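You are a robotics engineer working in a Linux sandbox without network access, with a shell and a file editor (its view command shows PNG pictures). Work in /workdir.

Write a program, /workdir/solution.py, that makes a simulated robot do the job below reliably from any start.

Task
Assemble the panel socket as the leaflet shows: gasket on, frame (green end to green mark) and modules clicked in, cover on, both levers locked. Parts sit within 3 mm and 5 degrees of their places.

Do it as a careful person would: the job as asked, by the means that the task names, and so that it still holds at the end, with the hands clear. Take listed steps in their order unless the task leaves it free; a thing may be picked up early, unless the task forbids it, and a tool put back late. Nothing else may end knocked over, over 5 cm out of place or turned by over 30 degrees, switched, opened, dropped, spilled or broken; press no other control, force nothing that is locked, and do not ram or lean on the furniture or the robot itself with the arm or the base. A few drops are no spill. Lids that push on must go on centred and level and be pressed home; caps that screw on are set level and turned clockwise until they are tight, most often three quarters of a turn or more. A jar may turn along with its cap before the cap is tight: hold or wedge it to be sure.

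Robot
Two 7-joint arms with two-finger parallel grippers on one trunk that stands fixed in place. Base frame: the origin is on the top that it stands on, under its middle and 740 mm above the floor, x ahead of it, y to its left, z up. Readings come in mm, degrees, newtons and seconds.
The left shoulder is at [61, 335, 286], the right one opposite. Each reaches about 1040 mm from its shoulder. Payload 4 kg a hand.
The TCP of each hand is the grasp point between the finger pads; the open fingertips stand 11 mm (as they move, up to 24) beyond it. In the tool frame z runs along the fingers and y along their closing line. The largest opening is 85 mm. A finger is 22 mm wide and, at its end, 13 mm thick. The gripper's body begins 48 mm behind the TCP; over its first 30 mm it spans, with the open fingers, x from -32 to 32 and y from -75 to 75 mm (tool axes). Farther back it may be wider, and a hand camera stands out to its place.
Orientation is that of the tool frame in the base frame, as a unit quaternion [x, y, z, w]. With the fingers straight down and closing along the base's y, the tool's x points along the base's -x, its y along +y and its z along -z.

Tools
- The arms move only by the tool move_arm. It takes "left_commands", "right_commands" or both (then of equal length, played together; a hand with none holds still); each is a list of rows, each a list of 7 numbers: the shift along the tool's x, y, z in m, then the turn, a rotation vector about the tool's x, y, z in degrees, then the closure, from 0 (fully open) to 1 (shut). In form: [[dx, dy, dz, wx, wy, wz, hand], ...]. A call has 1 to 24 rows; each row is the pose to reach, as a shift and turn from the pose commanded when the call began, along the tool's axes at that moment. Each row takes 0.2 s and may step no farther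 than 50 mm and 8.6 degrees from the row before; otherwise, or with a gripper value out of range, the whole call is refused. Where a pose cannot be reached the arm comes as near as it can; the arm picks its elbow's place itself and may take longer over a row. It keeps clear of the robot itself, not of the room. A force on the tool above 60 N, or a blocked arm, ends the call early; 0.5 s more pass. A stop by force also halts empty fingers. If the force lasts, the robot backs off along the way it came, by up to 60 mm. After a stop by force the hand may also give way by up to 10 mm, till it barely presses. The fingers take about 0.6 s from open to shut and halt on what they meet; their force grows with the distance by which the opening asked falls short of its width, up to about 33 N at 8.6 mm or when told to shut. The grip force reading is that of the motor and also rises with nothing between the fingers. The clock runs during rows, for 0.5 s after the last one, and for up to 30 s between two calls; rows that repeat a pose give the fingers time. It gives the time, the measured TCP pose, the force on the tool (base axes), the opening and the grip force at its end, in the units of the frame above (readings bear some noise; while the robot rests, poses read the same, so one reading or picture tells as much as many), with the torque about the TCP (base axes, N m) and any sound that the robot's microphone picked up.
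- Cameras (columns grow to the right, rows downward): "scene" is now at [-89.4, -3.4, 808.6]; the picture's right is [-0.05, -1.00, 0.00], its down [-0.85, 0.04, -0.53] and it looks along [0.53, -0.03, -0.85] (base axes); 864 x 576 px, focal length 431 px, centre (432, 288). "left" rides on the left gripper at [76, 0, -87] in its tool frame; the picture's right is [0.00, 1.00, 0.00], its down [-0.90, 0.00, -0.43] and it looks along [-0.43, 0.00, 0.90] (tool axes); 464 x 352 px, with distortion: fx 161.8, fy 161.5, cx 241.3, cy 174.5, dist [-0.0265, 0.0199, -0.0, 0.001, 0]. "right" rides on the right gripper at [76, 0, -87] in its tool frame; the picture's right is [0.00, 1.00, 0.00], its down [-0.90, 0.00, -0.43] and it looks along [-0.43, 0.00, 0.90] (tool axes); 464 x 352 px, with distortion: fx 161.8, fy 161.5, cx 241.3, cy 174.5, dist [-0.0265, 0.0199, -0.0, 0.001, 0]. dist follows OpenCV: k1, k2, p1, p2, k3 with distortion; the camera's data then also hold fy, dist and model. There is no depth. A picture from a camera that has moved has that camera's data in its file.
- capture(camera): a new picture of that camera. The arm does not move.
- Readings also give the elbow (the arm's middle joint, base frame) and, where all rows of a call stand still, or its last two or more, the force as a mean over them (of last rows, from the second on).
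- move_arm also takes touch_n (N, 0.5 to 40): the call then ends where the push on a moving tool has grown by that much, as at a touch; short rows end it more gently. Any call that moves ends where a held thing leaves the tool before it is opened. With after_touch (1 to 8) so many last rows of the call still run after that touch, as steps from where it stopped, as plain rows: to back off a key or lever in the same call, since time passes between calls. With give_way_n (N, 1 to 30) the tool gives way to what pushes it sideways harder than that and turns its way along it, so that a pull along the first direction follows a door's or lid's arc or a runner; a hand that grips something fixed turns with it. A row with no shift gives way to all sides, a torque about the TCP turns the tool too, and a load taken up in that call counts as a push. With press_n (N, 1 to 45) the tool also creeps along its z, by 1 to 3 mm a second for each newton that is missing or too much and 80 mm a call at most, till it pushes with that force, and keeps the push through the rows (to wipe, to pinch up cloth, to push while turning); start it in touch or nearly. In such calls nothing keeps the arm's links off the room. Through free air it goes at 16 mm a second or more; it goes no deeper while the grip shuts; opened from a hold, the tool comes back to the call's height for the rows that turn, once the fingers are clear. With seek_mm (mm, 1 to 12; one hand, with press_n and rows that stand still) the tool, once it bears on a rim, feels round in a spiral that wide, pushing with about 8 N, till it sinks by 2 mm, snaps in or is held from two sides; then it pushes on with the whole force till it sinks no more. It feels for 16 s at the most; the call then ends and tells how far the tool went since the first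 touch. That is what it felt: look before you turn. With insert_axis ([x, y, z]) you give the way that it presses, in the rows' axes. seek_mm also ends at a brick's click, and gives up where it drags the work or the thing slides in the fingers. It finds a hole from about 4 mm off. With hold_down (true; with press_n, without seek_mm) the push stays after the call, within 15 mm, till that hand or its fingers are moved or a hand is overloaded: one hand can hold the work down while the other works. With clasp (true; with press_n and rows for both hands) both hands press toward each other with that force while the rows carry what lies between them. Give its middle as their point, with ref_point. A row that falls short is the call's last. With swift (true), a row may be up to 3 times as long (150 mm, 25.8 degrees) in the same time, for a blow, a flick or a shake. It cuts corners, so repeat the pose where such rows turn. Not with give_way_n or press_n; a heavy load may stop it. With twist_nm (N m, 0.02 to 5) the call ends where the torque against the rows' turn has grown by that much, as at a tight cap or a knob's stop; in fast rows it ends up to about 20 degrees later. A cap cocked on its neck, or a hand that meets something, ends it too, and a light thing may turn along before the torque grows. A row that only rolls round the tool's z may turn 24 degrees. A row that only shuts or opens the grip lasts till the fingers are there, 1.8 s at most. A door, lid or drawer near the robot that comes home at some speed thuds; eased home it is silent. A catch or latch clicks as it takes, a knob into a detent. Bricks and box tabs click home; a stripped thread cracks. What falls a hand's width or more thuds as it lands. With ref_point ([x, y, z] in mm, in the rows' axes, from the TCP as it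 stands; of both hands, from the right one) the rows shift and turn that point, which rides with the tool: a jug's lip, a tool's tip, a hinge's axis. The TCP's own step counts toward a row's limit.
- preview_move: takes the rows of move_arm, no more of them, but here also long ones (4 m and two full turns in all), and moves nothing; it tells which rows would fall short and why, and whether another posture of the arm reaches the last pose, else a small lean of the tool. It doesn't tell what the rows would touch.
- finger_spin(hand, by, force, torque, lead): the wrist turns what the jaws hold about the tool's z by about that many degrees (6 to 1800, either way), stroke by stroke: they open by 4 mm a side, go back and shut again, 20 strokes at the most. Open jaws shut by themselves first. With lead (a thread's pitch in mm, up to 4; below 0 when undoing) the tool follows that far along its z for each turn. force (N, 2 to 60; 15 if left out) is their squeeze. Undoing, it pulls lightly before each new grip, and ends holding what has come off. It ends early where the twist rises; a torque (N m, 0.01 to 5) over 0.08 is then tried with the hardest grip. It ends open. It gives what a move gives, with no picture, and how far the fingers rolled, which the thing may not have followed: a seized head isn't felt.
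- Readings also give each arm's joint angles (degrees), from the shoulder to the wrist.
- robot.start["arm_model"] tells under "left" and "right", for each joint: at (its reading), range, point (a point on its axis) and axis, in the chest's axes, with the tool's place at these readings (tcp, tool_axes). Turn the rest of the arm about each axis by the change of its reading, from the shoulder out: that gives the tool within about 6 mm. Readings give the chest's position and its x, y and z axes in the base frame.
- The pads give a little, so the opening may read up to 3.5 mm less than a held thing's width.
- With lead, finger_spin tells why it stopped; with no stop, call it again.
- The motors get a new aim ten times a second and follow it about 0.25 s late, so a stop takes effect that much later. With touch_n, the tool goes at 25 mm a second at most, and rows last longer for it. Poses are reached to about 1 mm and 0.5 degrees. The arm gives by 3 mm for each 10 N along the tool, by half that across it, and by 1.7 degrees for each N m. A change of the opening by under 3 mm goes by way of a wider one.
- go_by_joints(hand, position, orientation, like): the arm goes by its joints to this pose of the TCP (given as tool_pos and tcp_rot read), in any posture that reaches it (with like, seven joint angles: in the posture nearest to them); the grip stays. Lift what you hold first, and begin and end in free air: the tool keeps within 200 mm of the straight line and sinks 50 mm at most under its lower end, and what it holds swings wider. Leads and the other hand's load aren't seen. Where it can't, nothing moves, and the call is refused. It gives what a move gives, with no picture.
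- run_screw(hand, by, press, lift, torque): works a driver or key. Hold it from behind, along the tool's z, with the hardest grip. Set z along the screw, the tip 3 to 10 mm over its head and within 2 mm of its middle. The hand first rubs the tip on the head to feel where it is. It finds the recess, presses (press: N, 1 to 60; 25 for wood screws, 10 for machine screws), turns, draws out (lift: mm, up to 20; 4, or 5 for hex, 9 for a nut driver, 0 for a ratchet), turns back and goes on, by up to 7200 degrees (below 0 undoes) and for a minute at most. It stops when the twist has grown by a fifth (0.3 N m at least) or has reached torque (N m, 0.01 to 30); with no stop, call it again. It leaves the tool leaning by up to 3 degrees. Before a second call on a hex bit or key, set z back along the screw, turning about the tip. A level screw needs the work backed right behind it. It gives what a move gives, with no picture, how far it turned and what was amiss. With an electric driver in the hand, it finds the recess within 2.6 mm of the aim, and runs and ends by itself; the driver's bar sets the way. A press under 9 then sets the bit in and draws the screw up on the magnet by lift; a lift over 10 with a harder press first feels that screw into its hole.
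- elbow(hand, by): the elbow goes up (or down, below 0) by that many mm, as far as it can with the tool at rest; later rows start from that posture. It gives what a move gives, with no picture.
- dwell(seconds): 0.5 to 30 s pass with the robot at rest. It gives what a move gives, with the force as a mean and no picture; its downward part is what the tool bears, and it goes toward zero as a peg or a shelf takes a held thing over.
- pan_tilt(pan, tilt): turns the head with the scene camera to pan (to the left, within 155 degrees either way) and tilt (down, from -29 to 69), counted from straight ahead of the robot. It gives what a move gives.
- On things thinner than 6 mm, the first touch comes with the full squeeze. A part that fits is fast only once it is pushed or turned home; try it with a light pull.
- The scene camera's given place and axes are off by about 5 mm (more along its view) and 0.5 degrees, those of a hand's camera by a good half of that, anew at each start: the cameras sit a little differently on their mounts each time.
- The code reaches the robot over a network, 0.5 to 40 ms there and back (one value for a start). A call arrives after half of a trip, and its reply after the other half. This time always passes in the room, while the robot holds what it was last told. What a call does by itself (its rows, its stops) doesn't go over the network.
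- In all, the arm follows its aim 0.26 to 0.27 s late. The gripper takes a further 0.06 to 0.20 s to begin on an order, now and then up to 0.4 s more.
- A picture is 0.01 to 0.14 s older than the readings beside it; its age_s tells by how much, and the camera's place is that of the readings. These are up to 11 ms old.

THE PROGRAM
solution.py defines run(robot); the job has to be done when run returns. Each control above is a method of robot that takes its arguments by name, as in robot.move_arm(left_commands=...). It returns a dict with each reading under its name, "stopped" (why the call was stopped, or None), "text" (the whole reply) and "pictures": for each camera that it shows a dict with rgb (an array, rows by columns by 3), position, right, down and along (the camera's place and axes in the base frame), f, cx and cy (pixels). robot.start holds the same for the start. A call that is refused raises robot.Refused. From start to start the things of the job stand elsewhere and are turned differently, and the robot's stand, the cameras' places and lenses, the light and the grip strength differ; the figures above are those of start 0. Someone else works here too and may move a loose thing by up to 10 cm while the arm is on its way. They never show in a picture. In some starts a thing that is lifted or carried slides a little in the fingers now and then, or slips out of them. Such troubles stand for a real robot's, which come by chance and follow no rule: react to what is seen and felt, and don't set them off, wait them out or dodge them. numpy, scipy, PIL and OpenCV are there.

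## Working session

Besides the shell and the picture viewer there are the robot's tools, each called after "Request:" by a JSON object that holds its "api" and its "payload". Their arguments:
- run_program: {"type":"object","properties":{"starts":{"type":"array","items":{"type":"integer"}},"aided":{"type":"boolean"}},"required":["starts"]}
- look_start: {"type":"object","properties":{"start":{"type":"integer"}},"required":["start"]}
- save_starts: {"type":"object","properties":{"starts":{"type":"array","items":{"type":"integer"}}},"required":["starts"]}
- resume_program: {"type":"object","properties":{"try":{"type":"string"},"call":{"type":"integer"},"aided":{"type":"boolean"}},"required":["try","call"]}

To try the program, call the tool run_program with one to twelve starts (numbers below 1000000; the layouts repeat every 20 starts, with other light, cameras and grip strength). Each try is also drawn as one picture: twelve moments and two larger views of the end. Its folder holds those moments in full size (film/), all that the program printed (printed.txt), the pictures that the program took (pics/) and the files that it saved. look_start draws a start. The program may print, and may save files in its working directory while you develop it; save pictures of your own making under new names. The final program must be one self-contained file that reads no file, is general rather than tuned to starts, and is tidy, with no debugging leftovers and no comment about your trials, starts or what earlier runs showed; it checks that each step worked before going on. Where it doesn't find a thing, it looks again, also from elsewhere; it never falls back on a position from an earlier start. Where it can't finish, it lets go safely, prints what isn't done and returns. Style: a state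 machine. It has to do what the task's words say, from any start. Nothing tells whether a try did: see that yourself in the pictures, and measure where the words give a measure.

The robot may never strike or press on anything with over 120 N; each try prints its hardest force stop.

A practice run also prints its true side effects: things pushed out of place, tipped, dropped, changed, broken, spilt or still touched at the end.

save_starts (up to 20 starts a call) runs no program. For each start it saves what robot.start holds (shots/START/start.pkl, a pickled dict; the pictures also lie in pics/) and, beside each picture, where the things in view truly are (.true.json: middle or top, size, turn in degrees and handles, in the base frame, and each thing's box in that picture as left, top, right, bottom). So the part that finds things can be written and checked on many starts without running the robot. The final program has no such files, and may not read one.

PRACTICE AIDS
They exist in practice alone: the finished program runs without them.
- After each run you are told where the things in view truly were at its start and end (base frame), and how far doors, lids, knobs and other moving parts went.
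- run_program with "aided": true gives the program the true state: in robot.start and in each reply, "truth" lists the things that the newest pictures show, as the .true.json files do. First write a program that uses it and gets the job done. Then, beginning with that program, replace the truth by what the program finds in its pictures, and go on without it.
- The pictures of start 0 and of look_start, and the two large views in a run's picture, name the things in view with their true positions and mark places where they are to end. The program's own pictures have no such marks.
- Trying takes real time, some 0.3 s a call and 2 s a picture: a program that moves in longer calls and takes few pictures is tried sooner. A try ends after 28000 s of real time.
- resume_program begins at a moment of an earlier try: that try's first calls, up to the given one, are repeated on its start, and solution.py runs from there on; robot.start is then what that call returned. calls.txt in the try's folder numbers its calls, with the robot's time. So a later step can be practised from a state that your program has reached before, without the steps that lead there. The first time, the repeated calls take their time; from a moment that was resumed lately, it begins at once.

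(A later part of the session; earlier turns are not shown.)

```bash
cd /workdir; cat src/d_finding.py
```

```text
# ======================================================================== finding things

TALLEST_THING, TALLEST_PART, TALLEST_FALLEN_PART = 275.0, 60.0, 140.0


@dataclass(eq=False)
class Kind:
    """A sort of thing: how it looks, and how it may rest."""
    name: str
    shape: Shape
    colour: str
    grid: float  # the step of the search for it
    rests: tuple = (np.eye(4),)  # its poses on the table
    loose: bool = False
    rolls: tuple = (0,)  # how it may lean on something else
    repeat: tuple = ()  # the shift after which its pattern looks nearly the same
    grip_span: float = 0.27  # how far off its middle it may be gripped, as a share of its length
    full_turn: float = 180.0

    @property
    def is_module(self):
        return self.shape in (MODULE, SIGNAL_MODULE)

    def turns(self):
        return np.arange(0, self.full_turn, min(180 * self.grid / self.shape.size, 22.5))


@dataclass(eq=False)
class Thing:
    kind: Kind
    pose: np.ndarray
    rating: float = 1.0
    fitted: bool = False

    @property
    def body(self):
        return Body(self.kind.shape.solids, self.pose)

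    @property
    def middle(self):
        return apply(self.pose, self.kind.shape.middle)


def best_of(things):
    return max(things, key=lambda thing: thing.rating)


def resting(shape, rotvec=(0, 0, 0), height=0.0):
    """The shape turned about its middle and set down at that height over the origin."""
    pose = turn(rotvec) @ shift(-shape.middle)
    return shift(0, 0, height - Body(shape.solids, pose).lowest()) @ pose


def levelled(shape, pose, floor=0.0):
    """The pose, tipped about the shape's middle onto its lowest face and set down at that height."""
    up = max([*pose[:3, :3].T, *-pose[:3, :3].T], key=lambda axis: axis[2])
    pose = turn_about(apply(pose, shape.middle), unit(np.cross(up, Z)) * np.degrees(np.arccos(min(up[2], 1)))) @ pose
    return shift(0, 0, floor - Body(shape.solids, pose).lowest()) @ pose


def turned_over(part, step):
    """The part's pose, turned about its x by each multiple of the step, with its underside at the same height."""
    shape = part.kind.shape
    ways = [part.pose @ turn_about(shape.middle, angle * X) for angle in range(0, 360, step)]
    return [shift(0, 0, part.body.lowest() - Body(shape.solids, way).lowest()) @ way for way in ways]


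def rate(kind, poses, views, others, blur):
    """For each pose, how well the pictures show the kind's colour and how well its edges, from 0 to 1."""
    shape, turns, origins = kind.shape, poses[:, :3, :3], poses[:, :3, 3]
    pick = slice(None, None, len(shape.point) // 64 + 1)
    upward = np.maximum(turns[:, 2] @ shape.swatch_face.T - 0.3, 0)
    used = upward.any(axis=0)
    colours = shape.swatch_colour[used]
    swatches, points, ahead = (local @ turns.transpose(0, 2, 1) + origins[:, None] for local in
                               (shape.swatch[used], shape.point[pick], (shape.point + shape.along)[pick]))
    tops = (swatches * upward[:, used, None]).sum(axis=1) / (upward.sum(axis=1)[:, None] + 1e-9)
    sums = np.zeros((4, len(poses)))
    for view in views:
        seen = view.shows(tops, others)
        if not seen.any():
            continue
        eye = np.einsum("hji,hj->hi", turns[seen], view.camera[:3, 3] - origins[seen])
        sight = unit(eye - shape.middle)
        worth = (200 / np.linalg.norm(eye, axis=1)[:, None]) ** 2
        pixels = view.project(swatches[seen])
        weight = worth * sample(view.open, pixels) * upward[seen][:, used]
        weight *= np.maximum(sight @ shape.swatch_face[used].T, 0)
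        share = sum(sample(view.paint(name or kind.colour), pixels) * (colours == name) for name in set(colours))
        sums[:2, seen] += (weight * share).sum(axis=1), weight.sum(axis=1)
        facing = [eye @ face.T > (face * shape.point[pick]).sum(axis=1) for face in shape.faces[pick].transpose(1, 0, 2)]
        pixels = view.project(points[seen])
        run = view.project(ahead[seen]) - pixels
        dx, dy = run[..., 0], run[..., 1]
        length = np.hypot(dx, dy) + 1e-6
        grain = sample(view.edge_map(blur), pixels)
        answer = (grain[..., 0] * (dy * dy - dx * dx) - grain[..., 1] * 2 * dx * dy) / length ** 2
        shown = (facing[0] ^ facing[1]) + 0.5 * (facing[0] & facing[1] & ~shape.outline_only[pick])
        weight = worth * sample(view.open, pixels) * shown * length / length.max(axis=1, keepdims=True)
        sums[2:, seen] += (weight * answer).sum(axis=1), weight.sum(axis=1)
    return sums[0] / (sums[1] + 1e-6), np.maximum(sums[2] / (sums[3] + 1), 0)


def likelihood(kind, poses, views, others, blur, prior=1.0):
    """How well the pictures show a thing at each of the poses. A loose part can't be sunk in the table."""
    lowest = (poses[:, 2, :3] @ kind.shape.corners.T).min(axis=1) + poses[:, 2, 3]
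    scores = prior * (ramp(lowest, -10, -2) if kind.loose else np.ones(len(poses)))
    possible = np.flatnonzero(scores)
    for first in range(0, len(possible), 1000):
        batch = possible[first:first + 1000]
        colour, edges = rate(kind, poses[batch], views, others, blur)
        scores[batch] *= colour * (edges + 0.1)
    return scores


def varied(shape, poses, steps):
    """The poses, each shifted and turned about the shape's middle by its row of six numbers."""
    result = np.tile(np.eye(4), (len(steps), 1, 1))
    result[:, :3, :3] = Rotation.from_rotvec(steps[:, 3:], degrees=True).as_matrix() @ poses[..., :3, :3]
    result[:, :3, 3] = poses[..., :3, 3] + steps[:, :3] + (poses - result)[:, :3, :3] @ shape.middle
    return result


def blobs(kind, rest, views, others, middle, radius, count):
    """The places where the kind's colour shows best in its form, with edges round it, at the height of its top."""
    cell, shape = 3.0, kind.shape
    span = np.arange(-radius - shape.size / 2, radius + shape.size / 2, cell)
    swatches = apply(rest, shape.swatch[shape.swatch_face @ rest[2, :3] > 0.7])
    rim = apply(rest, shape.point[(shape.faces @ rest[2, :3]).max(axis=1) > 0.7])
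    rim = rim[::len(rim) // 24 + 1]
    grid = np.dstack(np.meshgrid(span + middle[0], span + middle[1], swatches[:, 2].mean()))
    sums = np.zeros((4, len(span), len(span)), np.float32)
    shares = [sample(view.paint(kind.colour), view.project(grid)) for view in views]
    hit = sum(shares, sums[0]) > 0.05
    for view, share in zip(views, shares):
        pixels = view.project(grid)
        weight = sample(view.open, pixels) * (200 / np.linalg.norm(grid - view.camera[:3, 3], axis=2)) ** 2
        weight[hit] *= view.shows(grid[hit], others)
        busy = sample(view.busy, pixels) if kind.is_module else 1
        sharp = sample(np.linalg.norm(view.edge_map(2.5), axis=2), pixels)
        sums += weight * share * busy, weight * sharp, weight * share, weight
    reach = int(shape.size / cell) + 5
    inner, edges, outer = (np.pad(cv2.GaussianBlur(total / (sums[3] + 0.02), (0, 0), 1.2), reach) for total in sums[:3])

    def match(image, points, yaw):
        shifts = np.round(apply(turn(yaw * Z), points)[:, :2] / cell).astype(int) + reach
        return sum(image[y:y + len(span), x:x + len(span)] for x, y in shifts) / len(shifts)

    promise = np.max([match(inner, swatches, yaw) * (0.3 + match(edges, rim, yaw))
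                      * (1 - 0.6 * match(outer, rim + 15 * unit(rim * [1, 1, 0]), yaw) if shape is MODULE else 1)
                      for yaw in kind.turns()], axis=0)
    around = np.ones((int(shape.size / 4 / cell) * 2 + 3,) * 2)
    peaks = (promise >= cv2.dilate(promise, around)) & (promise > 0.03) & (np.hypot(span, span[:, None]) <= radius)
    return grid[peaks][np.argsort(-promise[peaks])[:count]] * [1, 1, 0]


def first_guesses(kind, views, others, middle, radius, count):
    """Round each blob, the likeliest poses on a coarse grid of places and turns; the best ones first."""
    steps = [shift(x * kind.grid, y * kind.grid, 0) for x in range(-2, 3) for y in range(-2, 3) if abs(x * y) < 4]
    guesses = []
    for rest in kind.rests:
        pattern = np.array([step @ turn(yaw * Z) for step in steps for yaw in kind.turns()])
        for place in blobs(kind, rest, views, others, middle, radius, 2 * count):
            scores = likelihood(kind, shift(place) @ pattern @ rest, views, others, 2.5)
            best = shift(place) @ pattern[np.argmax(scores)]
            for roll in kind.rolls:
                rolled = resting(kind.shape, roll * X, rest[2, 3]) if roll else rest
                poses = best @ np.array(steps) @ rolled
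                scores = likelihood(kind, poses, views, others, 2.5)
                if scores.max() > 0.05:
                    rough = fit_thing(kind, poses[np.argmax(scores)], views, others, LEVEL / 4, reaches=(4, 3, 2))
                    guesses.append((scores.max() * (rough.rating + 0.1), poses[np.argmax(scores)]))
    guesses.sort(key=lambda guess: -guess[0])
    return [pose for score, pose in guesses[:count] if score > 0.15 * guesses[0][0]]


def obstacles(kind, others):
    """The bodies that a thing of this kind can't be sunk in; a module may be in a pocket of the frame."""
    return [body for body in others if not (kind.is_module and body.solids is FRAME.solids)]


def restfulness(kind, poses, others):
    """For each pose, from 0 to 1, how well a part there touches the table or a low thing without being sunk in it."""
    shape = kind.shape
    rim = np.vstack([shape.corners, shape.point[::len(shape.point) // 24 + 1]])
    points = rim @ poses[:, :3, :3].transpose(0, 2, 1) + poses[:, None, :3, 3]
    least = points[..., 2].min(axis=1)
    for body in obstacles(kind, others):
        for solid in body.solids if body.highest() < TALLEST_FALLEN_PART else ():
            outside = np.abs(apply(inverse(body.pose), points) - solid.mean(axis=0)) - np.ptp(solid, axis=0) / 2
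            least = np.minimum(least, outside.max(axis=2).min(axis=1))
    return ramp(least, -10, -3) * ramp(-least, -25, -10)


def tumbled_guesses(kind, views, others, middle, radius, count):
    """Poses of any tilt and height, drawn where the pictures agree on the kind's colour and then varied."""
    shape, random = kind.shape, np.random.default_rng(0)
    cue = "green" if shape is FRAME else ""
    cloud = random.uniform([-radius, -radius, 0], [radius, radius, 135], (500, 500, 3)) + middle * [1, 1, 0]
    sums = np.zeros((2, 500, 500), np.float32)
    for view in views:
        pixels = view.project(cloud)
        weight = sample(view.open, pixels) * [view.shows(row, others) for row in cloud]
        busy = sample(view.busy, pixels) if shape is SIGNAL_MODULE else 1
        sums += weight * busy * sample(view.paint(cue or kind.colour), pixels), weight
    odds = (sums[0] / (sums[1] + 1)).ravel().astype(float) ** 5 + 1e-12
    anchors = random.choice(shape.swatch[shape.swatch_colour == cue], 40000)
    poses = np.tile(np.eye(4), (len(anchors), 1, 1))
    poses[:, :3, :3] = Rotation.from_quat(random.normal(size=(len(anchors), 4))).as_matrix()
    poses[:, :3, 3] = (random.choice(cloud.reshape(-1, 3), len(anchors), p=odds / odds.sum())
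                       - np.einsum("nij,nj->ni", poses[:, :3, :3], anchors))
    scores = likelihood(kind, poses, views, others, 4, restfulness(kind, poses, others))
    for kept, size, blur in ((300, 1, 4), (200, 0.7, 2.5), (120, 0.5, 2.5), (60, 0.3, 1.5), (40, 0.2, 1.5)):
        steps = random.normal(0, size * np.repeat([5, 200 / np.sqrt(shape.size * 10)], 3), (kept, 30, 6))
        steps[:, 0] = 0
        poses = varied(shape, np.repeat(poses[np.argsort(-scores)[:kept]], 30, axis=0), steps.reshape(-1, 6))
        scores = likelihood(kind, poses, views, others, blur, restfulness(kind, poses, others))
        best = scores.reshape(kept, 30).argmax(axis=1) + 30 * np.arange(kept)
        poses, scores = poses[best], scores[best]
    guesses = []
    for pose in poses[np.argsort(-scores)]:
        outline = apply(pose, shape.corners)
        if all(np.linalg.norm(outline[:, None] - other, axis=2).min(axis=1).max() > 6 for _, other in guesses):
            guesses.append((pose, outline))
    return [pose for pose, _ in guesses[:count]]


def close_in(kind, pose, views, others, spread):
    """Draws poses round the given one, again and again round the best of them."""
    random = np.random.default_rng(0)
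    mean, cover = np.zeros(6), np.diag(spread ** 2)
    for blur in (2.5, 2.5, 2.5, 1.5, 1.5, 1.5, 0.8, 0.8):
        draws = random.multivariate_normal(mean, cover, 120, method="cholesky")
        order = np.argsort(-likelihood(kind, varied(kind.shape, pose, draws), views, others, blur))[:14]
        steps = draws[order] - mean
        mean, cover = draws[order].mean(axis=0), 0.25 * cover + 0.75 * steps.T @ steps / len(steps)
    return varied(kind.shape, pose, mean[None])[0]


def spill(kind, pose, views, others):
    """How much of the kind's colour shows just outside its outline."""
    shares = []
    for view in views:
        _, _, pixels, normals = view.edges_of(kind.shape, pose, others)
        outline = cv2.convexHull(view.project(apply(pose, kind.shape.corners)).astype(np.float32))
        beside = [point for point in pixels - 4 * normals if cv2.pointPolygonTest(outline, point, True) < -3]
        shares += list(sample(view.paint(kind.colour), np.array([beside]))[0]) if beside else []
    return float(np.mean(shares)) if shares else 0.0


def fit_thing(kind, pose, views, others, spread, **options):
    """The thing whose edges lie nearest to this pose, rated from 0 to 1."""
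    fit = fit_shape(kind.shape, pose, views, spread, others, **{"reaches": (3, 2, 2, 1.5), **options})
    colour = rate(kind, fit.pose[None], views, others, 0.8)[0][0]
    if kind.shape is MODULE:
        colour *= 1 - spill(kind, fit.pose, views, others)
    gap = min((Body(kind.shape.shell, fit.pose).gap(body) for body in obstacles(kind, others)), default=0)
    return Thing(kind, fit.pose, float(colour * fit.support * fit.enclosure * ramp(gap, -15, -3)))


def best_repeat(thing, views, others, spread):
    """The thing, or a better fit some repeats of its pattern to either side."""
    for side in (-1, 1) if thing.kind.repeat else ():
        for _ in range(3):
            rival = fit_thing(thing.kind, thing.pose @ shift(side * np.array(thing.kind.repeat)), views, others, spread)
            if rival.rating <= thing.rating:
                break
            thing = rival
    return thing


def floors_round(body, others):
    """The heights at which a body may stand: the table's, and the tops of the boxes close to it."""
    boxes = [Body(solid[None], other.pose) for other in others if other.gap(body) < 6 for solid in other.solids]
    return {0} | {round(near.highest()) for near in boxes if near.gap(body) < 6}


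def refine(kind, pose, views, others):
    """The thing that the pictures show near this pose; unless they show it leaning, it stands level."""
    views = [view for view in views if view.shows(apply(pose, kind.shape.point[::7]), []).any()]

    def best_near(start, spread):
        thing = fit_thing(kind, close_in(kind, start, views, others, spread), views, others, spread * 1.5)
        return best_repeat(thing, views, others, spread * 1.5)

    level_spread = np.array([kind.grid * 0.7] * 2 + [0.03, 0.02, 0.02, 6])
    if not kind.loose:
        return best_near(pose, level_spread)
    free_spread = np.maximum(level_spread, [0, 0, 5, 6, 6, 0])
    free = best_near(pose, free_spread)
    propped = any(free.body.gap(body) < 3 for body in others)
    if propped:
        free = best_of([free, fit_thing(kind, pose, views, others, FREE / 3), best_near(free.pose, free_spread * 1.4)])
    poses = [levelled(kind.shape, free.pose, floor) for floor in floors_round(free.body, others)]
    poses = [pose for pose in poses if distance(pose, free.pose) < 12 and angle_between(pose, free.pose) < 22]
    if not poses:
        return free
    level = best_of([fit_thing(kind, pose, views, others, LEVEL) for pose in poses]
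                    + [best_near(pose, level_spread) for pose in poses])
    if propped:
        free = best_of([free, fit_thing(kind, level.pose, views, others, FREE / 3)])
    leans = angle_between(free.pose, levelled(kind.shape, free.pose)) > 2.5 or distance(free.pose, level.pose) > 5
    return free if leans and level.rating < (0.88 if propped else 0.6) * free.rating else level


def find(kind, views, others, middle, radius, count=4, guesses=()):
    """What may be things of this kind round a place, the best first."""
    guesses = [*guesses, *first_guesses(kind, views, others, middle, radius, count)]
    found = []
    for thing in sorted((refine(kind, pose, views, others) for pose in guesses), key=lambda thing: -thing.rating):
        if all(np.linalg.norm(thing.middle - other.middle) > 14 and thing.body.gap(other.body) > -4 for other in found):
            found.append(thing)
    return found


def find_leaflet(views, socket):
    """The leaflet stands somewhere round the socket and faces it."""
    poses = np.array([socket.pose @ turn(yaw * Z) @ shift(x, y, 0) @ LEAFLET_KIND.rests[0] for yaw in range(0, 360, 6)
                      for x in range(-160, 161, 20) for y in range(140, 341, 20)])
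    scores = likelihood(LEAFLET_KIND, poses, views, [], 2.5)
    return best_of(refine(LEAFLET_KIND, pose, views, []) for pose in poses[np.argsort(-scores)[:4]])


def patch_of(thing, points, face, views, others):
    """For each picture that shows it well, the pixels of a patch on one of the thing's faces."""
    points, face = apply(thing.pose, points), thing.pose[:3, :3] @ face
    return [(view, view.project(points)[None]) for view in views
            if unit(view.camera[:3, 3] - points.mean(axis=0)) @ face > 0.4 and view.shows(points, others).all()]


def holes_on(part, views, others):
    """How spotted the face is that the part's pose takes for its top; None where no picture shows it."""
    span = part.kind.shape.span
    long, short = (X, Y) if span[0] > span[1] else (Y, X)
    steps = np.linspace(-0.385, 0.385, int(long @ span * 0.8))
    points = [span * (step * long + side * short + Z) for step in steps for side in np.linspace(-0.24, 0.24, 5)]
    trend = np.vander(steps, 3)
    spots = []
    for view, pixels in patch_of(part, points, Z, views, others):
        lines = sample(view.rgb, pixels).reshape(len(steps), -1)
        rest = lines - trend @ np.linalg.lstsq(trend, lines, rcond=None)[0]
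        spots.append(rest.reshape(-1, 3).std(axis=0).max() / lines.reshape(-1, 3).mean(axis=0).max())
    return max(spots, default=None)


def green_at(pose, views, others):
    """How green the +x end of a frame at this pose is."""
    points = apply(pose, [(x, y, z) for x in (52, 56) for y in (-3, 0, 3) for z in (14, 18, 22)])
    shares = []
    for view in views:
        pixels = view.project(points)[view.shows(points, others)]
        shares += list(sample(view.paint("green"), pixels[None])[0]) if len(pixels) else []
    return float(np.mean(shares)) if shares else 0.0


def lever_reach(end, view):
    """How far out a lever's bar stands against the table, seen from over the cover's end."""
    xs = np.arange(70, 96, 0.25)
    points = apply(end, [[(x, y, LOCKED_BAR[2]) for x in xs] for y in range(-20, 21, 5)])
    return xs[np.argmax(np.gradient(sample(view.rgb, view.project(points)).mean(axis=(0, 2))))]


def marked_kind(socket, slot_x, views):
    """The kind of module whose colour the plate shows beside a slot; None where no picture shows it."""
    points = [(slot_x + x, MARK_Y + y, MARK_Z) for x in (-3, 0, 3) for y in (-3, 0, 3)]
    patches = patch_of(socket, points, Z, views, [Body(SOCKET.solids[2:], socket.pose)])
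    return max(MODULE_KINDS, key=lambda kind: sum(
        sample(view.paint(kind.colour), pixels).mean() for view, pixels in patches)) if patches else None


SOCKET_KIND = Kind("socket", SOCKET, "navy", 10, full_turn=360)
LEAFLET_KIND = Kind("leaflet", LEAFLET, "ink", 20, (shift(0, 0, 4.3) @ turn(60 * X),), repeat=(LEAFLET_COLUMN, 0, 0))
BOARD_KIND = Kind("board", BOARD, "yellow", 12)
STAND_KIND = Kind("stand", STAND, "slate", 12)
GASKET_KIND = Kind("gasket", GASKET, "black", 6, (shift(0, 0, 9),), loose=True, grip_span=0.19)
FRAME_KIND = Kind("frame", FRAME, "barred", 6, (shift(0, 0, 4),), loose=True, rolls=(0, -20, 20),
                  repeat=(17.5, 0, 0), grip_span=0.38)
COVER_KIND = Kind("cover", COVER, "grey", 7, (shift(0, 0, 4),), loose=True, rolls=(0, -16, 16),
                  grip_span=0.19)
MODULE_RESTS = (np.eye(4), resting(MODULE, 90 * Y))
MODULE_KINDS = [Kind(colour + " module", MODULE, colour, 5, MODULE_RESTS, loose=True)
                for colour in ("orange", "yellow", "blue", "purple")]
MODULE_KINDS += [Kind("white module", SIGNAL_MODULE, "white", 5, MODULE_RESTS, loose=True, repeat=(0, HOLE_PITCH, 0))]
```

```bash
cd /workdir; cat src/e_arm.py src/f_cell.py src/g_planning.py
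```

```text
# ======================================================================== arms

FULL_OPENING = 85.0
DOWN = turn(180 * Y)
UPPER_ARM, FOREARM, WRIST_TO_TCP = 421.0, 314.0, 310.0
NEAREST_WRIST, FARTHEST_WRIST = 262.0, 700.0


class Trouble(Exception):
    """A step didn't work."""


def heading_of(tool):
    """The yaw of a hand that points more or less down; at zero its camera is on the robot's side."""
    r = (tool @ DOWN)[:3, :3]
    return float(np.degrees(np.arctan2(r[1, 0] - r[0, 1], r[0, 0] + r[1, 1])))


def in_steps(start, waypoints, step=40.0):
    """The poses along straight lines through the waypoints, as close together as the rows of a move."""
    poses = []
    for end in waypoints:
        count = int(max(distance(start, end) / step, angle_between(start, end) / 8.0)) + 1
        poses += [blend(start, end, k / count) for k in range(1, count + 1)]
        start = end
    return poses


class Arm:
    """One arm: its readings, the pose it was last told to take, and its camera's mount."""

    def __init__(self, robot, side):
        self.robot, self.side = robot, side
        self.sign = 1 if side == "left" else -1
        self.mount = NOMINAL_MOUNT
        self.shoulder = np.array([60.0, self.sign * 330.0, robot.start["chest position"][2]])
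        self.home = flat(*self.shoulder[:2], 380, self.sign * 65) @ flat(400, 0, 0, self.sign * 90) @ DOWN
        self.heard_snap = False
        self.bumps = 0
        self.read(robot.start)
        self.aim = self.pose
        self.opening = min(self.width, FULL_OPENING)

    def read(self, reply):
        self.pose = pose_of(reply[self.side + "_tool_pos"], Rotation.from_quat(reply[self.side + "_tcp_rot"]))
        self.width = reply[self.side + "_width"]
        self.force = np.array(reply.get(self.side + "_mean force", reply[self.side + "_force"]))
        self.heard_snap |= "snap" in str(reply.get("heard"))
        return reply

    def rest(self):
        return self.read(self.robot.dwell(seconds=0.5))

    def picture(self):
        self.rest()
        return View(self.robot.capture(camera=self.side)["pictures"][self.side], self)

    def commands(self, poses):
        """The rows for these poses. Their rotation vectors go on past half a turn instead of flipping."""
        closure = float(np.clip(1 - self.opening / FULL_OPENING, 0, 1))
        rows, last = [], np.zeros(3)
        for pose in poses:
            step = inverse(self.aim) @ pose
            rotvec = rotvec_between(np.eye(4), step)
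            last = min((rotvec + whole * unit(rotvec) for whole in (0, -360, 360)),
                       key=lambda way: np.linalg.norm(way - last))
            rows.append([*map(float, step[:3, 3] / 1000), *map(float, last), closure])
        return {self.side + "_commands": rows}

    def move(self, *waypoints, opening=None, step=40.0, hold=0, **options):
        """Goes through the waypoints in straight lines. Tells whether it got through without a stop."""
        self.opening = self.opening if opening is None else opening
        poses = in_steps(self.aim, waypoints or [self.aim], step)
        poses += poses[-1:] * hold
        for first in range(0, len(poses), 24):
            batch = poses[first:first + 24]
            reply = self.read(self.robot.move_arm(**self.commands(batch), **options))
            self.aim = pose_of(batch[-1][:3, 3], Rotation.from_matrix(batch[-1][:3, :3]))
            if reply["stopped"] or distance(self.aim, self.pose) > 15:
                self.bumps += "passed its limit" in str(reply["stopped"])
                self.aim = self.pose
                return False
        return True

    def travel(self, poses, opening):
        """A move through free air, where the readings tell truly what pose the arm has been told to take."""
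        if not self.move(*poses, opening=opening, hold=1):
            raise Trouble(f"the {self.side} arm was stopped on its way")
        if distance(self.aim, self.pose) > 2.5 or angle_between(self.aim, self.pose) > 1.2:
            self.aim = self.pose
            self.move(poses[-1], hold=1)

    def can_follow(self, path, then=()):
        """Asks the robot whether the arm can go along the path from where it is, and on through a few more poses."""
        poses = path[::-(len(path) // (24 - len(then)) + 1)][::-1] + list(then)
        reply = self.robot.preview_move(**self.commands(poses))
        return self.side + " hand would fall short" not in reply

    def settle(self, target, tolerance=0.6, tries=6):
        """Works the tool onto the target by its readings, against the friction in the joints."""
        for attempt in range(tries):
            error = target[:3, 3] - self.pose[:3, 3]
            if np.linalg.norm(error * [1, 1, 0.5]) < tolerance and angle_between(self.pose, target) < 0.5:
                return
            gain = 0.9 if attempt == 0 else 0.6
            nudge = turn_about(self.aim[:3, 3], 0.6 * rotvec_between(self.pose, target))
            self.move(shift(gain * error) @ nudge @ self.aim, hold=1, touch_n=10)

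    def seek(self, force):
        """Presses straight down, feeling round for a way in."""
        self.move(press_n=force, seek_mm=4, insert_axis=(-self.aim[2, :3]).tolist())
        self.aim = self.pose

    def unfold(self):
        """Brings the arm into its plain posture, elbow up, at a high place out of the way."""
        self.read(self.robot.go_by_joints(
            hand=self.side, position=self.home[:3, 3].tolist(),
            orientation=Rotation.from_matrix(self.home[:3, :3]).as_quat().tolist(),
            like=[-65.0, 10.0, 0.0, 80.0, 0.0, 90.0, 90.0]))
        self.aim = self.home

    def to_wrist(self, pose):
        return apply(pose, -WRIST_TO_TCP * Z) - self.shoulder

    def azimuth(self, pose):
        dx, dy, _ = self.to_wrist(pose)
        return float(np.degrees(np.arctan2(dy, dx)))

    def winding(self, pose):
        """The hand's heading against the arm's own, counted from the middle of the last joint's range."""
        return (heading_of(pose) - self.azimuth(pose)) % 360 - 180

    def strain(self, pose):
        """How awkward the pose is for this arm in its plain posture: 0 at ease, above 1 out of reach."""
        line = self.to_wrist(pose)
        length = np.linalg.norm(line)
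        along = min((FOREARM ** 2 - UPPER_ARM ** 2 + length ** 2) / (2 * length * FOREARM), 1)
        forearm = along * unit(line) - np.sqrt(1 - min(along ** 2, 1)) * unit(Z - unit(line)[2] * unit(line))
        bend = np.degrees(np.arccos(np.clip(forearm @ pose[:3, 2], -1, 1)))
        return float(max(0, (length - FARTHEST_WRIST) / 80 + 1, (NEAREST_WRIST - np.linalg.norm(line[:2])) / 60 + 1,
                         (bend - 90) / 20, (abs(self.winding(pose)) - 100) / 55, (abs(self.azimuth(pose)) - 90) / 30))

    def within_reach(self, pose):
        """The pose, shifted toward or away from the shoulder as far as its reach calls for."""
        line = self.to_wrist(pose)
        radius = np.linalg.norm(line[:2])
        limit = np.sqrt(max(FARTHEST_WRIST ** 2 - line[2] ** 2, NEAREST_WRIST ** 2))
        return shift(*line[:2] * (np.clip(radius, NEAREST_WRIST, limit) / radius - 1), 0) @ pose

    def sweep(self, start, end):
        """Poses from start to end, turning the hand the way that the last joint allows."""
        headings = np.array([heading_of(start), heading_of(end)])
        wanted = self.winding(end) - self.winding(start) + self.azimuth(end) - self.azimuth(start)
        headings[1] += 360 * round((wanted - headings[1] + headings[0]) / 360)
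        first, last = (turn_about(pose[:3, 3], -heading * Z) @ pose for pose, heading in zip((start, end), headings))
        turning = abs(headings[1] - headings[0]) + angle_between(first, last)
        poses = []
        for share in np.linspace(0, 1, int(max(distance(start, end) / 38, turning / 7.9)) + 2):
            pose = blend(first, last, share)
            poses.append(self.within_reach(turn_about(pose[:3, 3], np.interp(share, [0, 1], headings) * Z) @ pose))
        return poses


# ======================================================================== the work cell

class Cell:
    """What is known of the table, and the arms' ways over it. One arm works while the other waits at its home."""

    def __init__(self, robot):
        self.arms = [Arm(robot, side) for side in ("left", "right")]
        self.things = []
        self.held = None  # a Thing whose pose is in the tool frame
        self.failed = []  # poses of the tool at which a grasp has failed
        self.floor = TALLEST_THING  # below this height there may be things that aren't known yet

    def bodies(self, *without):
        return [ROBOT] + [thing.body for thing in self.things if thing not in without]

    def room(self, tool, width, bodies):
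        """The narrowest gap round the hand at this pose, and round what it holds."""
        moving = [Body(gripper_solids(width), tool)]
        moving += [Body(self.held.kind.shape.solids, tool @ self.held.pose)] if self.held else []
        return min(min([mover.lowest() - self.floor] + [mover.gap(body) for body in bodies]) for mover in moving)

    def route(self, target, opening):
        """The lowest clear way of the working arm to the target: up, across and down. None where there is none."""
        arm, bodies = self.arm, self.bodies()
        tall = [thing.body for thing in self.things if thing.kind is LEAFLET_KIND]
        widths = [arm.width] if self.held else [arm.width, opening]
        for height in (70, 95, 120, 155, 200, 250, 320):
            up, over = (shift(0, 0, max(0, height - self.floor - self.room(pose, min(widths), []))) @ pose
                        for pose in (arm.aim, target))
            across = arm.sweep(up, over)
            upright = in_steps(arm.aim, across[:1])[:-1] + in_steps(across[-1], [target])
            berths = (across, bodies, 10), (across[1:-1], tall, 35), (upright, bodies, 0)
            if all(self.room(pose, max(widths), near) > berth for poses, near, berth in berths for pose in poses):
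                return in_steps(arm.aim, [across[0], *across, across[-1], target])
        return None

    def use(self, arm):
        if arm is not self.arm:
            self.park()
            self.arm = arm

    def park(self):
        if distance(self.arm.aim, self.arm.home) > 20 and not self.go(self.arm.home, FULL_OPENING):
            raise Trouble(f"the {self.arm.side} arm has no way to its home")

    def go(self, target, opening, then=()):
        """Takes the working arm to the target, if it can get there and on through the poses that follow."""
        path = self.route(target, opening)
        if not path or not self.arm.can_follow(path, then):
            return False
        self.arm.travel(path, opening)
        return True

    def effort(self, arm, pose):
        """What it costs to bring an arm to a pose."""
        turning = abs(arm.winding(pose) - arm.winding(arm.aim)) / 250
        failures = sum(distance(pose, failed) < 12 and abs(pose[:3, 1] @ failed[:3, 1]) > 0.98 for failed in self.failed)
        return arm.strain(pose) ** 2 + turning + 0.7 * (arm is not self.arm) + 1.5 * failures

    def reach(self, options, opening):
        """Goes to the cheapest of the options (cost, arm, pose) that can be reached, and gives its pose or None."""
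        options = sorted(((cost + self.effort(arm, pose), arm, pose) for cost, arm, pose in options
                          if arm.strain(pose) < 1), key=lambda option: option[0])
        clear = (option for option in options if self.room(option[2], opening, self.bodies()) > 8)
        for _, arm, pose in itertools.islice(clear, 10):
            self.use(arm)
            if self.go(pose, opening):
                return pose
        return None

    def look(self, target, height, sideways=(0,), headings=range(0, 360, 30), arms=None, fault=lambda eye: 0):
        """A list with a picture of a point, or an empty one. fault gives a cost for each place of the camera."""
        options = []
        for arm in arms or self.arms:
            level_axis = np.cross(Z, unit((target - arm.shoulder) * [1, 1, 0]))
            for lean, heading, side in itertools.product(range(-36, 37, 12), headings, sideways):
                pose = (shift(target) @ turn(lean * level_axis) @ turn(heading * Z)
                        @ shift(76 - 0.17 * height, side, height - 86) @ DOWN)
                if arm.strain(pose) < 1:
                    options.append((abs(lean) / 20 + fault((pose @ arm.mount)[:3, 3]), arm, pose))
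        return [] if self.reach(options, FULL_OPENING) is None else [self.arm.picture()]

    def look_round(self, thing, height=170, count=2):
        """Pictures of a thing, from places apart where the least of it is hidden."""
        points = apply(thing.pose, thing.kind.shape.corners)
        others = [body for body in self.bodies(thing) if body.gap(thing.body) < 120]
        aside = height * count / (count + 6)
        views = []

        def fault(eye):
            hidden = sum(body.hides(points, eye, -1.5).mean() for body in others)
            alike = sum(max(0, 1 - np.linalg.norm(eye - view.camera[:3, 3]) / (height / 2)) for view in views)
            return 3 * hidden + 4 * alike

        for _ in range(count):
            views += self.look(thing.middle, height, (-aside, aside), fault=fault)
        return views

    def look_at_face(self, thing, face):
        """A picture of a thing, obliquely from the side to which one of its faces is turned."""
        points = thing.middle + (abs(face @ thing.pose[:3, :3]) @ thing.kind.shape.span / 2 + 3) * face + [-4 * Z, 4 * Z]
        others = self.bodies(thing)

        def fault(eye):
            hidden = sum(body.hides(points, eye, 1).mean() for body in others)
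            return 4 * hidden + 12 * max(0, 0.62 - unit(eye - thing.middle) @ face)

        return self.look(thing.middle, 170, (-130, 130), fault=fault)


# ======================================================================== planning grasps

LEANS = range(-60, 61, 15)
PAD = np.array([(x, 0, -z) for x in np.arange(-10, 11, 2) for z in np.arange(0.5, 30)], float)
PAD_CELL_AREA = 2.0
RELEASE_MARGIN = 8.0
HOVER = 26.0


@dataclass(eq=False)
class Step:
    """A part's place. The heights are those of its underside over that place."""
    kind: Kind
    seat: np.ndarray
    clear: float  # where it is clear of all that is fitted before it
    entry: float  # where it meets the rim that guides it
    release: float  # where it is let go
    depth: float  # how far the fingers reach down its sides
    top: float = 0.0  # where it is pressed home, if it is

    def seats(self):
        return [self.seat] if self.kind is FRAME_KIND else [self.seat, self.seat @ turn(180 * Z)]

    def guides(self, pose):
        """Tells whether a part at this pose has entered its guide."""
        x, y, z = apply(inverse(self.seat), pose[:3, 3])
        return np.hypot(x, y) < 3 and z < self.entry - 3 and min(angle_between(seat, pose) for seat in self.seats()) < 8


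def steps_for(socket, module_kinds):
    """The leaflet's steps, up to the levers."""
    modules = [Step(kind, socket @ shift(x, 0, 67), 42, 19, 12.5, 11, top=34) for kind, x in zip(module_kinds, SLOT_X)]
    return [Step(GASKET_KIND, socket @ shift(0, 0, SHOULDER_Z), 30, 13, 3, 7),
            Step(FRAME_KIND, socket @ shift(0, 0, 64), 28, 11, 0, 8, top=FRAME_HEIGHT),
            *modules,
            Step(COVER_KIND, socket @ shift(0, 0, 67), 46, 8, 0, 22, top=41)]


@dataclass
class Grasp:
    tool: np.ndarray  # in the part's frame
    width: float
    least_width: float  # what the width may come to if the part turns
    depth: float
    cost: float


@dataclass
class Pick:
    """How a grasp takes a part from where it lies."""
    opening: float
    slide: np.ndarray  # the shift that frees the part before it is lifted
    cost: float


@dataclass
class Plan:
    arm: Arm
    grasp: Grasp
    pick: Pick
    goal: np.ndarray  # the part's pose when it is let go
    cost: float

    def way_in(self, part):
        """The tool's poses over the part and at it."""
        tool = part.pose @ self.grasp.tool
        return [tool @ shift(0, 0, -self.grasp.depth - HOVER), tool]


def grasps_on(part, depths, twisted):
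    """All grasps from above on two opposite sides of a part, with enough of the pads on it.

    Twisted ones take a module askew or by two corners. It may turn as they close, so they only serve to move it.
    """
    shape = part.kind.shape
    level = np.argmax(abs(part.pose[2, :3]))
    down, height = -np.sign(part.pose[2, level]) * np.eye(3)[level], shape.span[level]
    for normal in np.delete(np.eye(3), level, axis=0):
        across, length = normal @ shape.span, abs(np.cross(normal, down)) @ shape.span
        diagonal = np.degrees(np.arctan2(length, across))
        twists = (0, -min(diagonal, 27), min(diagonal, 27)) if twisted else (0,)
        for twist, side in itertools.product(twists, (1, -1)) if across < 60 else ():
            closing = apply(turn(twist * down), side * normal)
            top = shift(shape.middle - down * height / 2)
            top[:3, :3] = np.column_stack([np.cross(closing, down), closing, down])
            width = abs(closing) @ shape.span
            face, worth = (8, 2) if abs(twist) == diagonal else (length, 1)
            for depth, lean in itertools.product({min(depth, part.body.lowest() + height - 1.5) for depth in depths}, LEANS):
                tips = shift(0, 0, depth - 11 * abs(np.sin(np.radians(lean)))) @ turn(lean * Y)
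                pad = apply(tips, PAD)
                pad = pad[(pad[:, 2] > 0) & (pad[:, 2] < height)]
                for offset in part.kind.grip_span * length * np.linspace(-1, 1, 5) if len(pad) else ():
                    sideways = offset - pad[:, 0].mean()
                    area = worth * PAD_CELL_AREA * np.sum(abs(pad[:, 0] + sideways) < face / 2)
                    cost = abs(lean) / 30 + 2.5 * abs(offset) / length + max(0, 2 - area / 80) + 2 * bool(twist)
                    if area > 70:
                        tool = top @ shift(sideways * X) @ tips @ shift(0, 0, -fingertip_reach(width))
                        yield Grasp(tool, width, min(across, length) if twist else across, depth, cost)


def tightness(gap):
    """The cost of passing this close to something."""
    return max(0, 4 - gap) / 3 + max(0, 1 - gap) * 2


def pick_with(grasp, part, bodies):
    """The opening and the way out for a grasp, or None where the neighbours leave no room for it."""
    tool = part.pose @ grasp.tool
    closed = Body(gripper_solids(grasp.width), tool)
    gaps = [closed.gap(body) for body in bodies]
    if min(gaps) < 0 or Body(gripper_solids(grasp.least_width), tool).lowest() < 0.5:
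        return None
    bodies = [ROBOT] + [body for body, gap in zip(bodies, gaps) if min(gap, part.body.gap(body)) < 45]

    def room_round(width, pose):
        hand = Body(gripper_solids(width), pose)
        return min(hand.gap(body) for body in bodies)

    def way_in(margin):
        backs = np.linspace(0, grasp.depth + HOVER, 4)
        return min(room_round(grasp.width + 2 * margin, tool @ shift(0, 0, -back)) for back in backs)

    def way_out(slide):
        for share in (0.5, 1) if slide.any() else ():
            moved = Body(part.body.solids, shift(share * slide + 2 * Z) @ part.pose)
            if any(moved.gap(body) < min(0, part.body.gap(body)) for body in bodies):
                return -np.inf
        lifts = [shift(slide + height * Z) for height in (6, 14, 24, 36, 50)]
        return min(min(room_round(grasp.width, lift @ tool),
                       *(Body(part.body.solids, lift @ part.pose).gap(body) + 1 - min(0, part.body.gap(body))
                         for body in bodies)) for lift in lifts)

    cost, margin = min((tightness(way_in(margin)) + (8 - margin) / 6, margin) for margin in (8, 5.5, 3.5))
    slides = [np.zeros(3)] + [apply(turn(yaw * Z), reach * X) for reach in (8, 16, 26) for yaw in range(0, 360, 45)]
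    best = (np.inf, None)
    for slide in slides if cost < 4.5 else ():
        if np.linalg.norm(slide) / 16 < best[0]:
            best = min(best, (np.linalg.norm(slide) / 16 + tightness(way_out(slide)), slide), key=lambda way: way[0])
    return Pick(grasp.width + 2 * margin, best[1], cost + best[0]) if best[0] < 6 else None


def plans_for(part, cell, grasps, goals_of):
    """The best ways to bring a part to one of the goals (cost, pose) that goals_of gives for a grasp."""
    bodies = cell.bodies(part)
    options = [(grasp.cost + cell.effort(arm, part.pose @ grasp.tool), grasp, arm)
               for grasp in grasps for arm in cell.arms if arm.strain(part.pose @ grasp.tool) < 1]
    plans = []
    for cost, grasp, arm in sorted(options, key=lambda option: option[0]):
        if sum(plan.cost < cost + 0.3 for plan in plans) >= 6:
            break
        pick = pick_with(grasp, part, bodies)
        goals = sorted(((extra + arm.strain(goal @ grasp.tool) ** 2, goal) for extra, goal in (goals_of(grasp) if pick else ())
                        if arm.strain(shift(0, 0, 40) @ goal @ grasp.tool) < 1), key=lambda goal: goal[0])
        for extra, goal in goals[:12]:
            if all(cell.room(goal @ grasp.tool, grasp.width + margin, bodies) > 0.5 for margin in (0, RELEASE_MARGIN)):
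                plans.append(Plan(arm, grasp, pick, goal, cost + extra + pick.cost))
                break
    return sorted(plans, key=lambda plan: plan.cost)


def fitting_plans(part, step, cell):
    """The ways to bring an upright part straight to its place."""
    goals = [(0, shift(0, 0, step.release) @ seat) for seat in step.seats()]
    grasps = grasps_on(part, (step.depth, step.depth + 4), twisted=False) if part.pose[2, 2] > 0.7 else []
    return plans_for(part, cell, grasps, lambda grasp: goals)


def free_spots(part, cell, socket):
    """Spots of bare table on the leaflet's side of the socket, as (cost, place)."""
    bodies, reach = cell.bodies(part), part.kind.shape.size
    spots = []
    for x, y in itertools.product(range(-300, 301, 25), range(0, 226, 25)):
        place = socket.pose @ shift(x, y, 0)
        room = min(Body(np.array([box(reach, reach, (0, 120))]), place).gap(body) for body in bodies)
        ease = min(arm.strain(shift(0, 0, 50) @ place @ turn(yaw * Z) @ DOWN) for arm in cell.arms for yaw in (0, 120, 240))
        spots.append((max(0, 60 - room) / 15 + np.hypot(x, y) / 400 + 2 * ease ** 2, place[:3, 3]))
    best = []
    for cost, place in sorted(spots, key=lambda spot: spot[0]):
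        if all(np.linalg.norm(place - other) > 70 for _, other in best):
            best.append((cost, place))
    return best[:3]


def standings(part, tool, spots):
    """Poses (cost, pose) at which a part, held by a tool with this pose in its frame, can be set down.

    It may be turned a quarter turn about the closing line, the more upright the better.
    """
    shape, goals = part.kind.shape, []
    closing = tool[:3, 1]
    for quarter in (0, -90, 90) if part.kind is not GASKET_KIND and abs(closing).max() > 0.99 else (0,):
        pose = levelled(shape, part.pose @ turn(quarter * closing))
        pose = shift(-apply(pose, shape.middle) * [1, 1, 0]) @ pose
        if (pose @ tool)[2, 2] < -0.45:
            turns_left = 1 - pose[2, 2] + (0 if part.kind.is_module else abs(pose[2, 1]))
            goals += [(cost + 5 * turns_left, flat(*place, yaw) @ pose)
                      for cost, place in spots for yaw in range(0, 360, 45)]
    return goals


def moving_plans(part, cell, socket):
    """The ways to bring a part to a free spot."""
    spots = free_spots(part, cell, socket)
    depths = (7,) if part.kind is GASKET_KIND else (10, 15, 22, 30)
    grasps = grasps_on(part, depths, twisted=part.kind.is_module)
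    return plans_for(part, cell, grasps, lambda grasp: standings(part, grasp.tool, spots))
```

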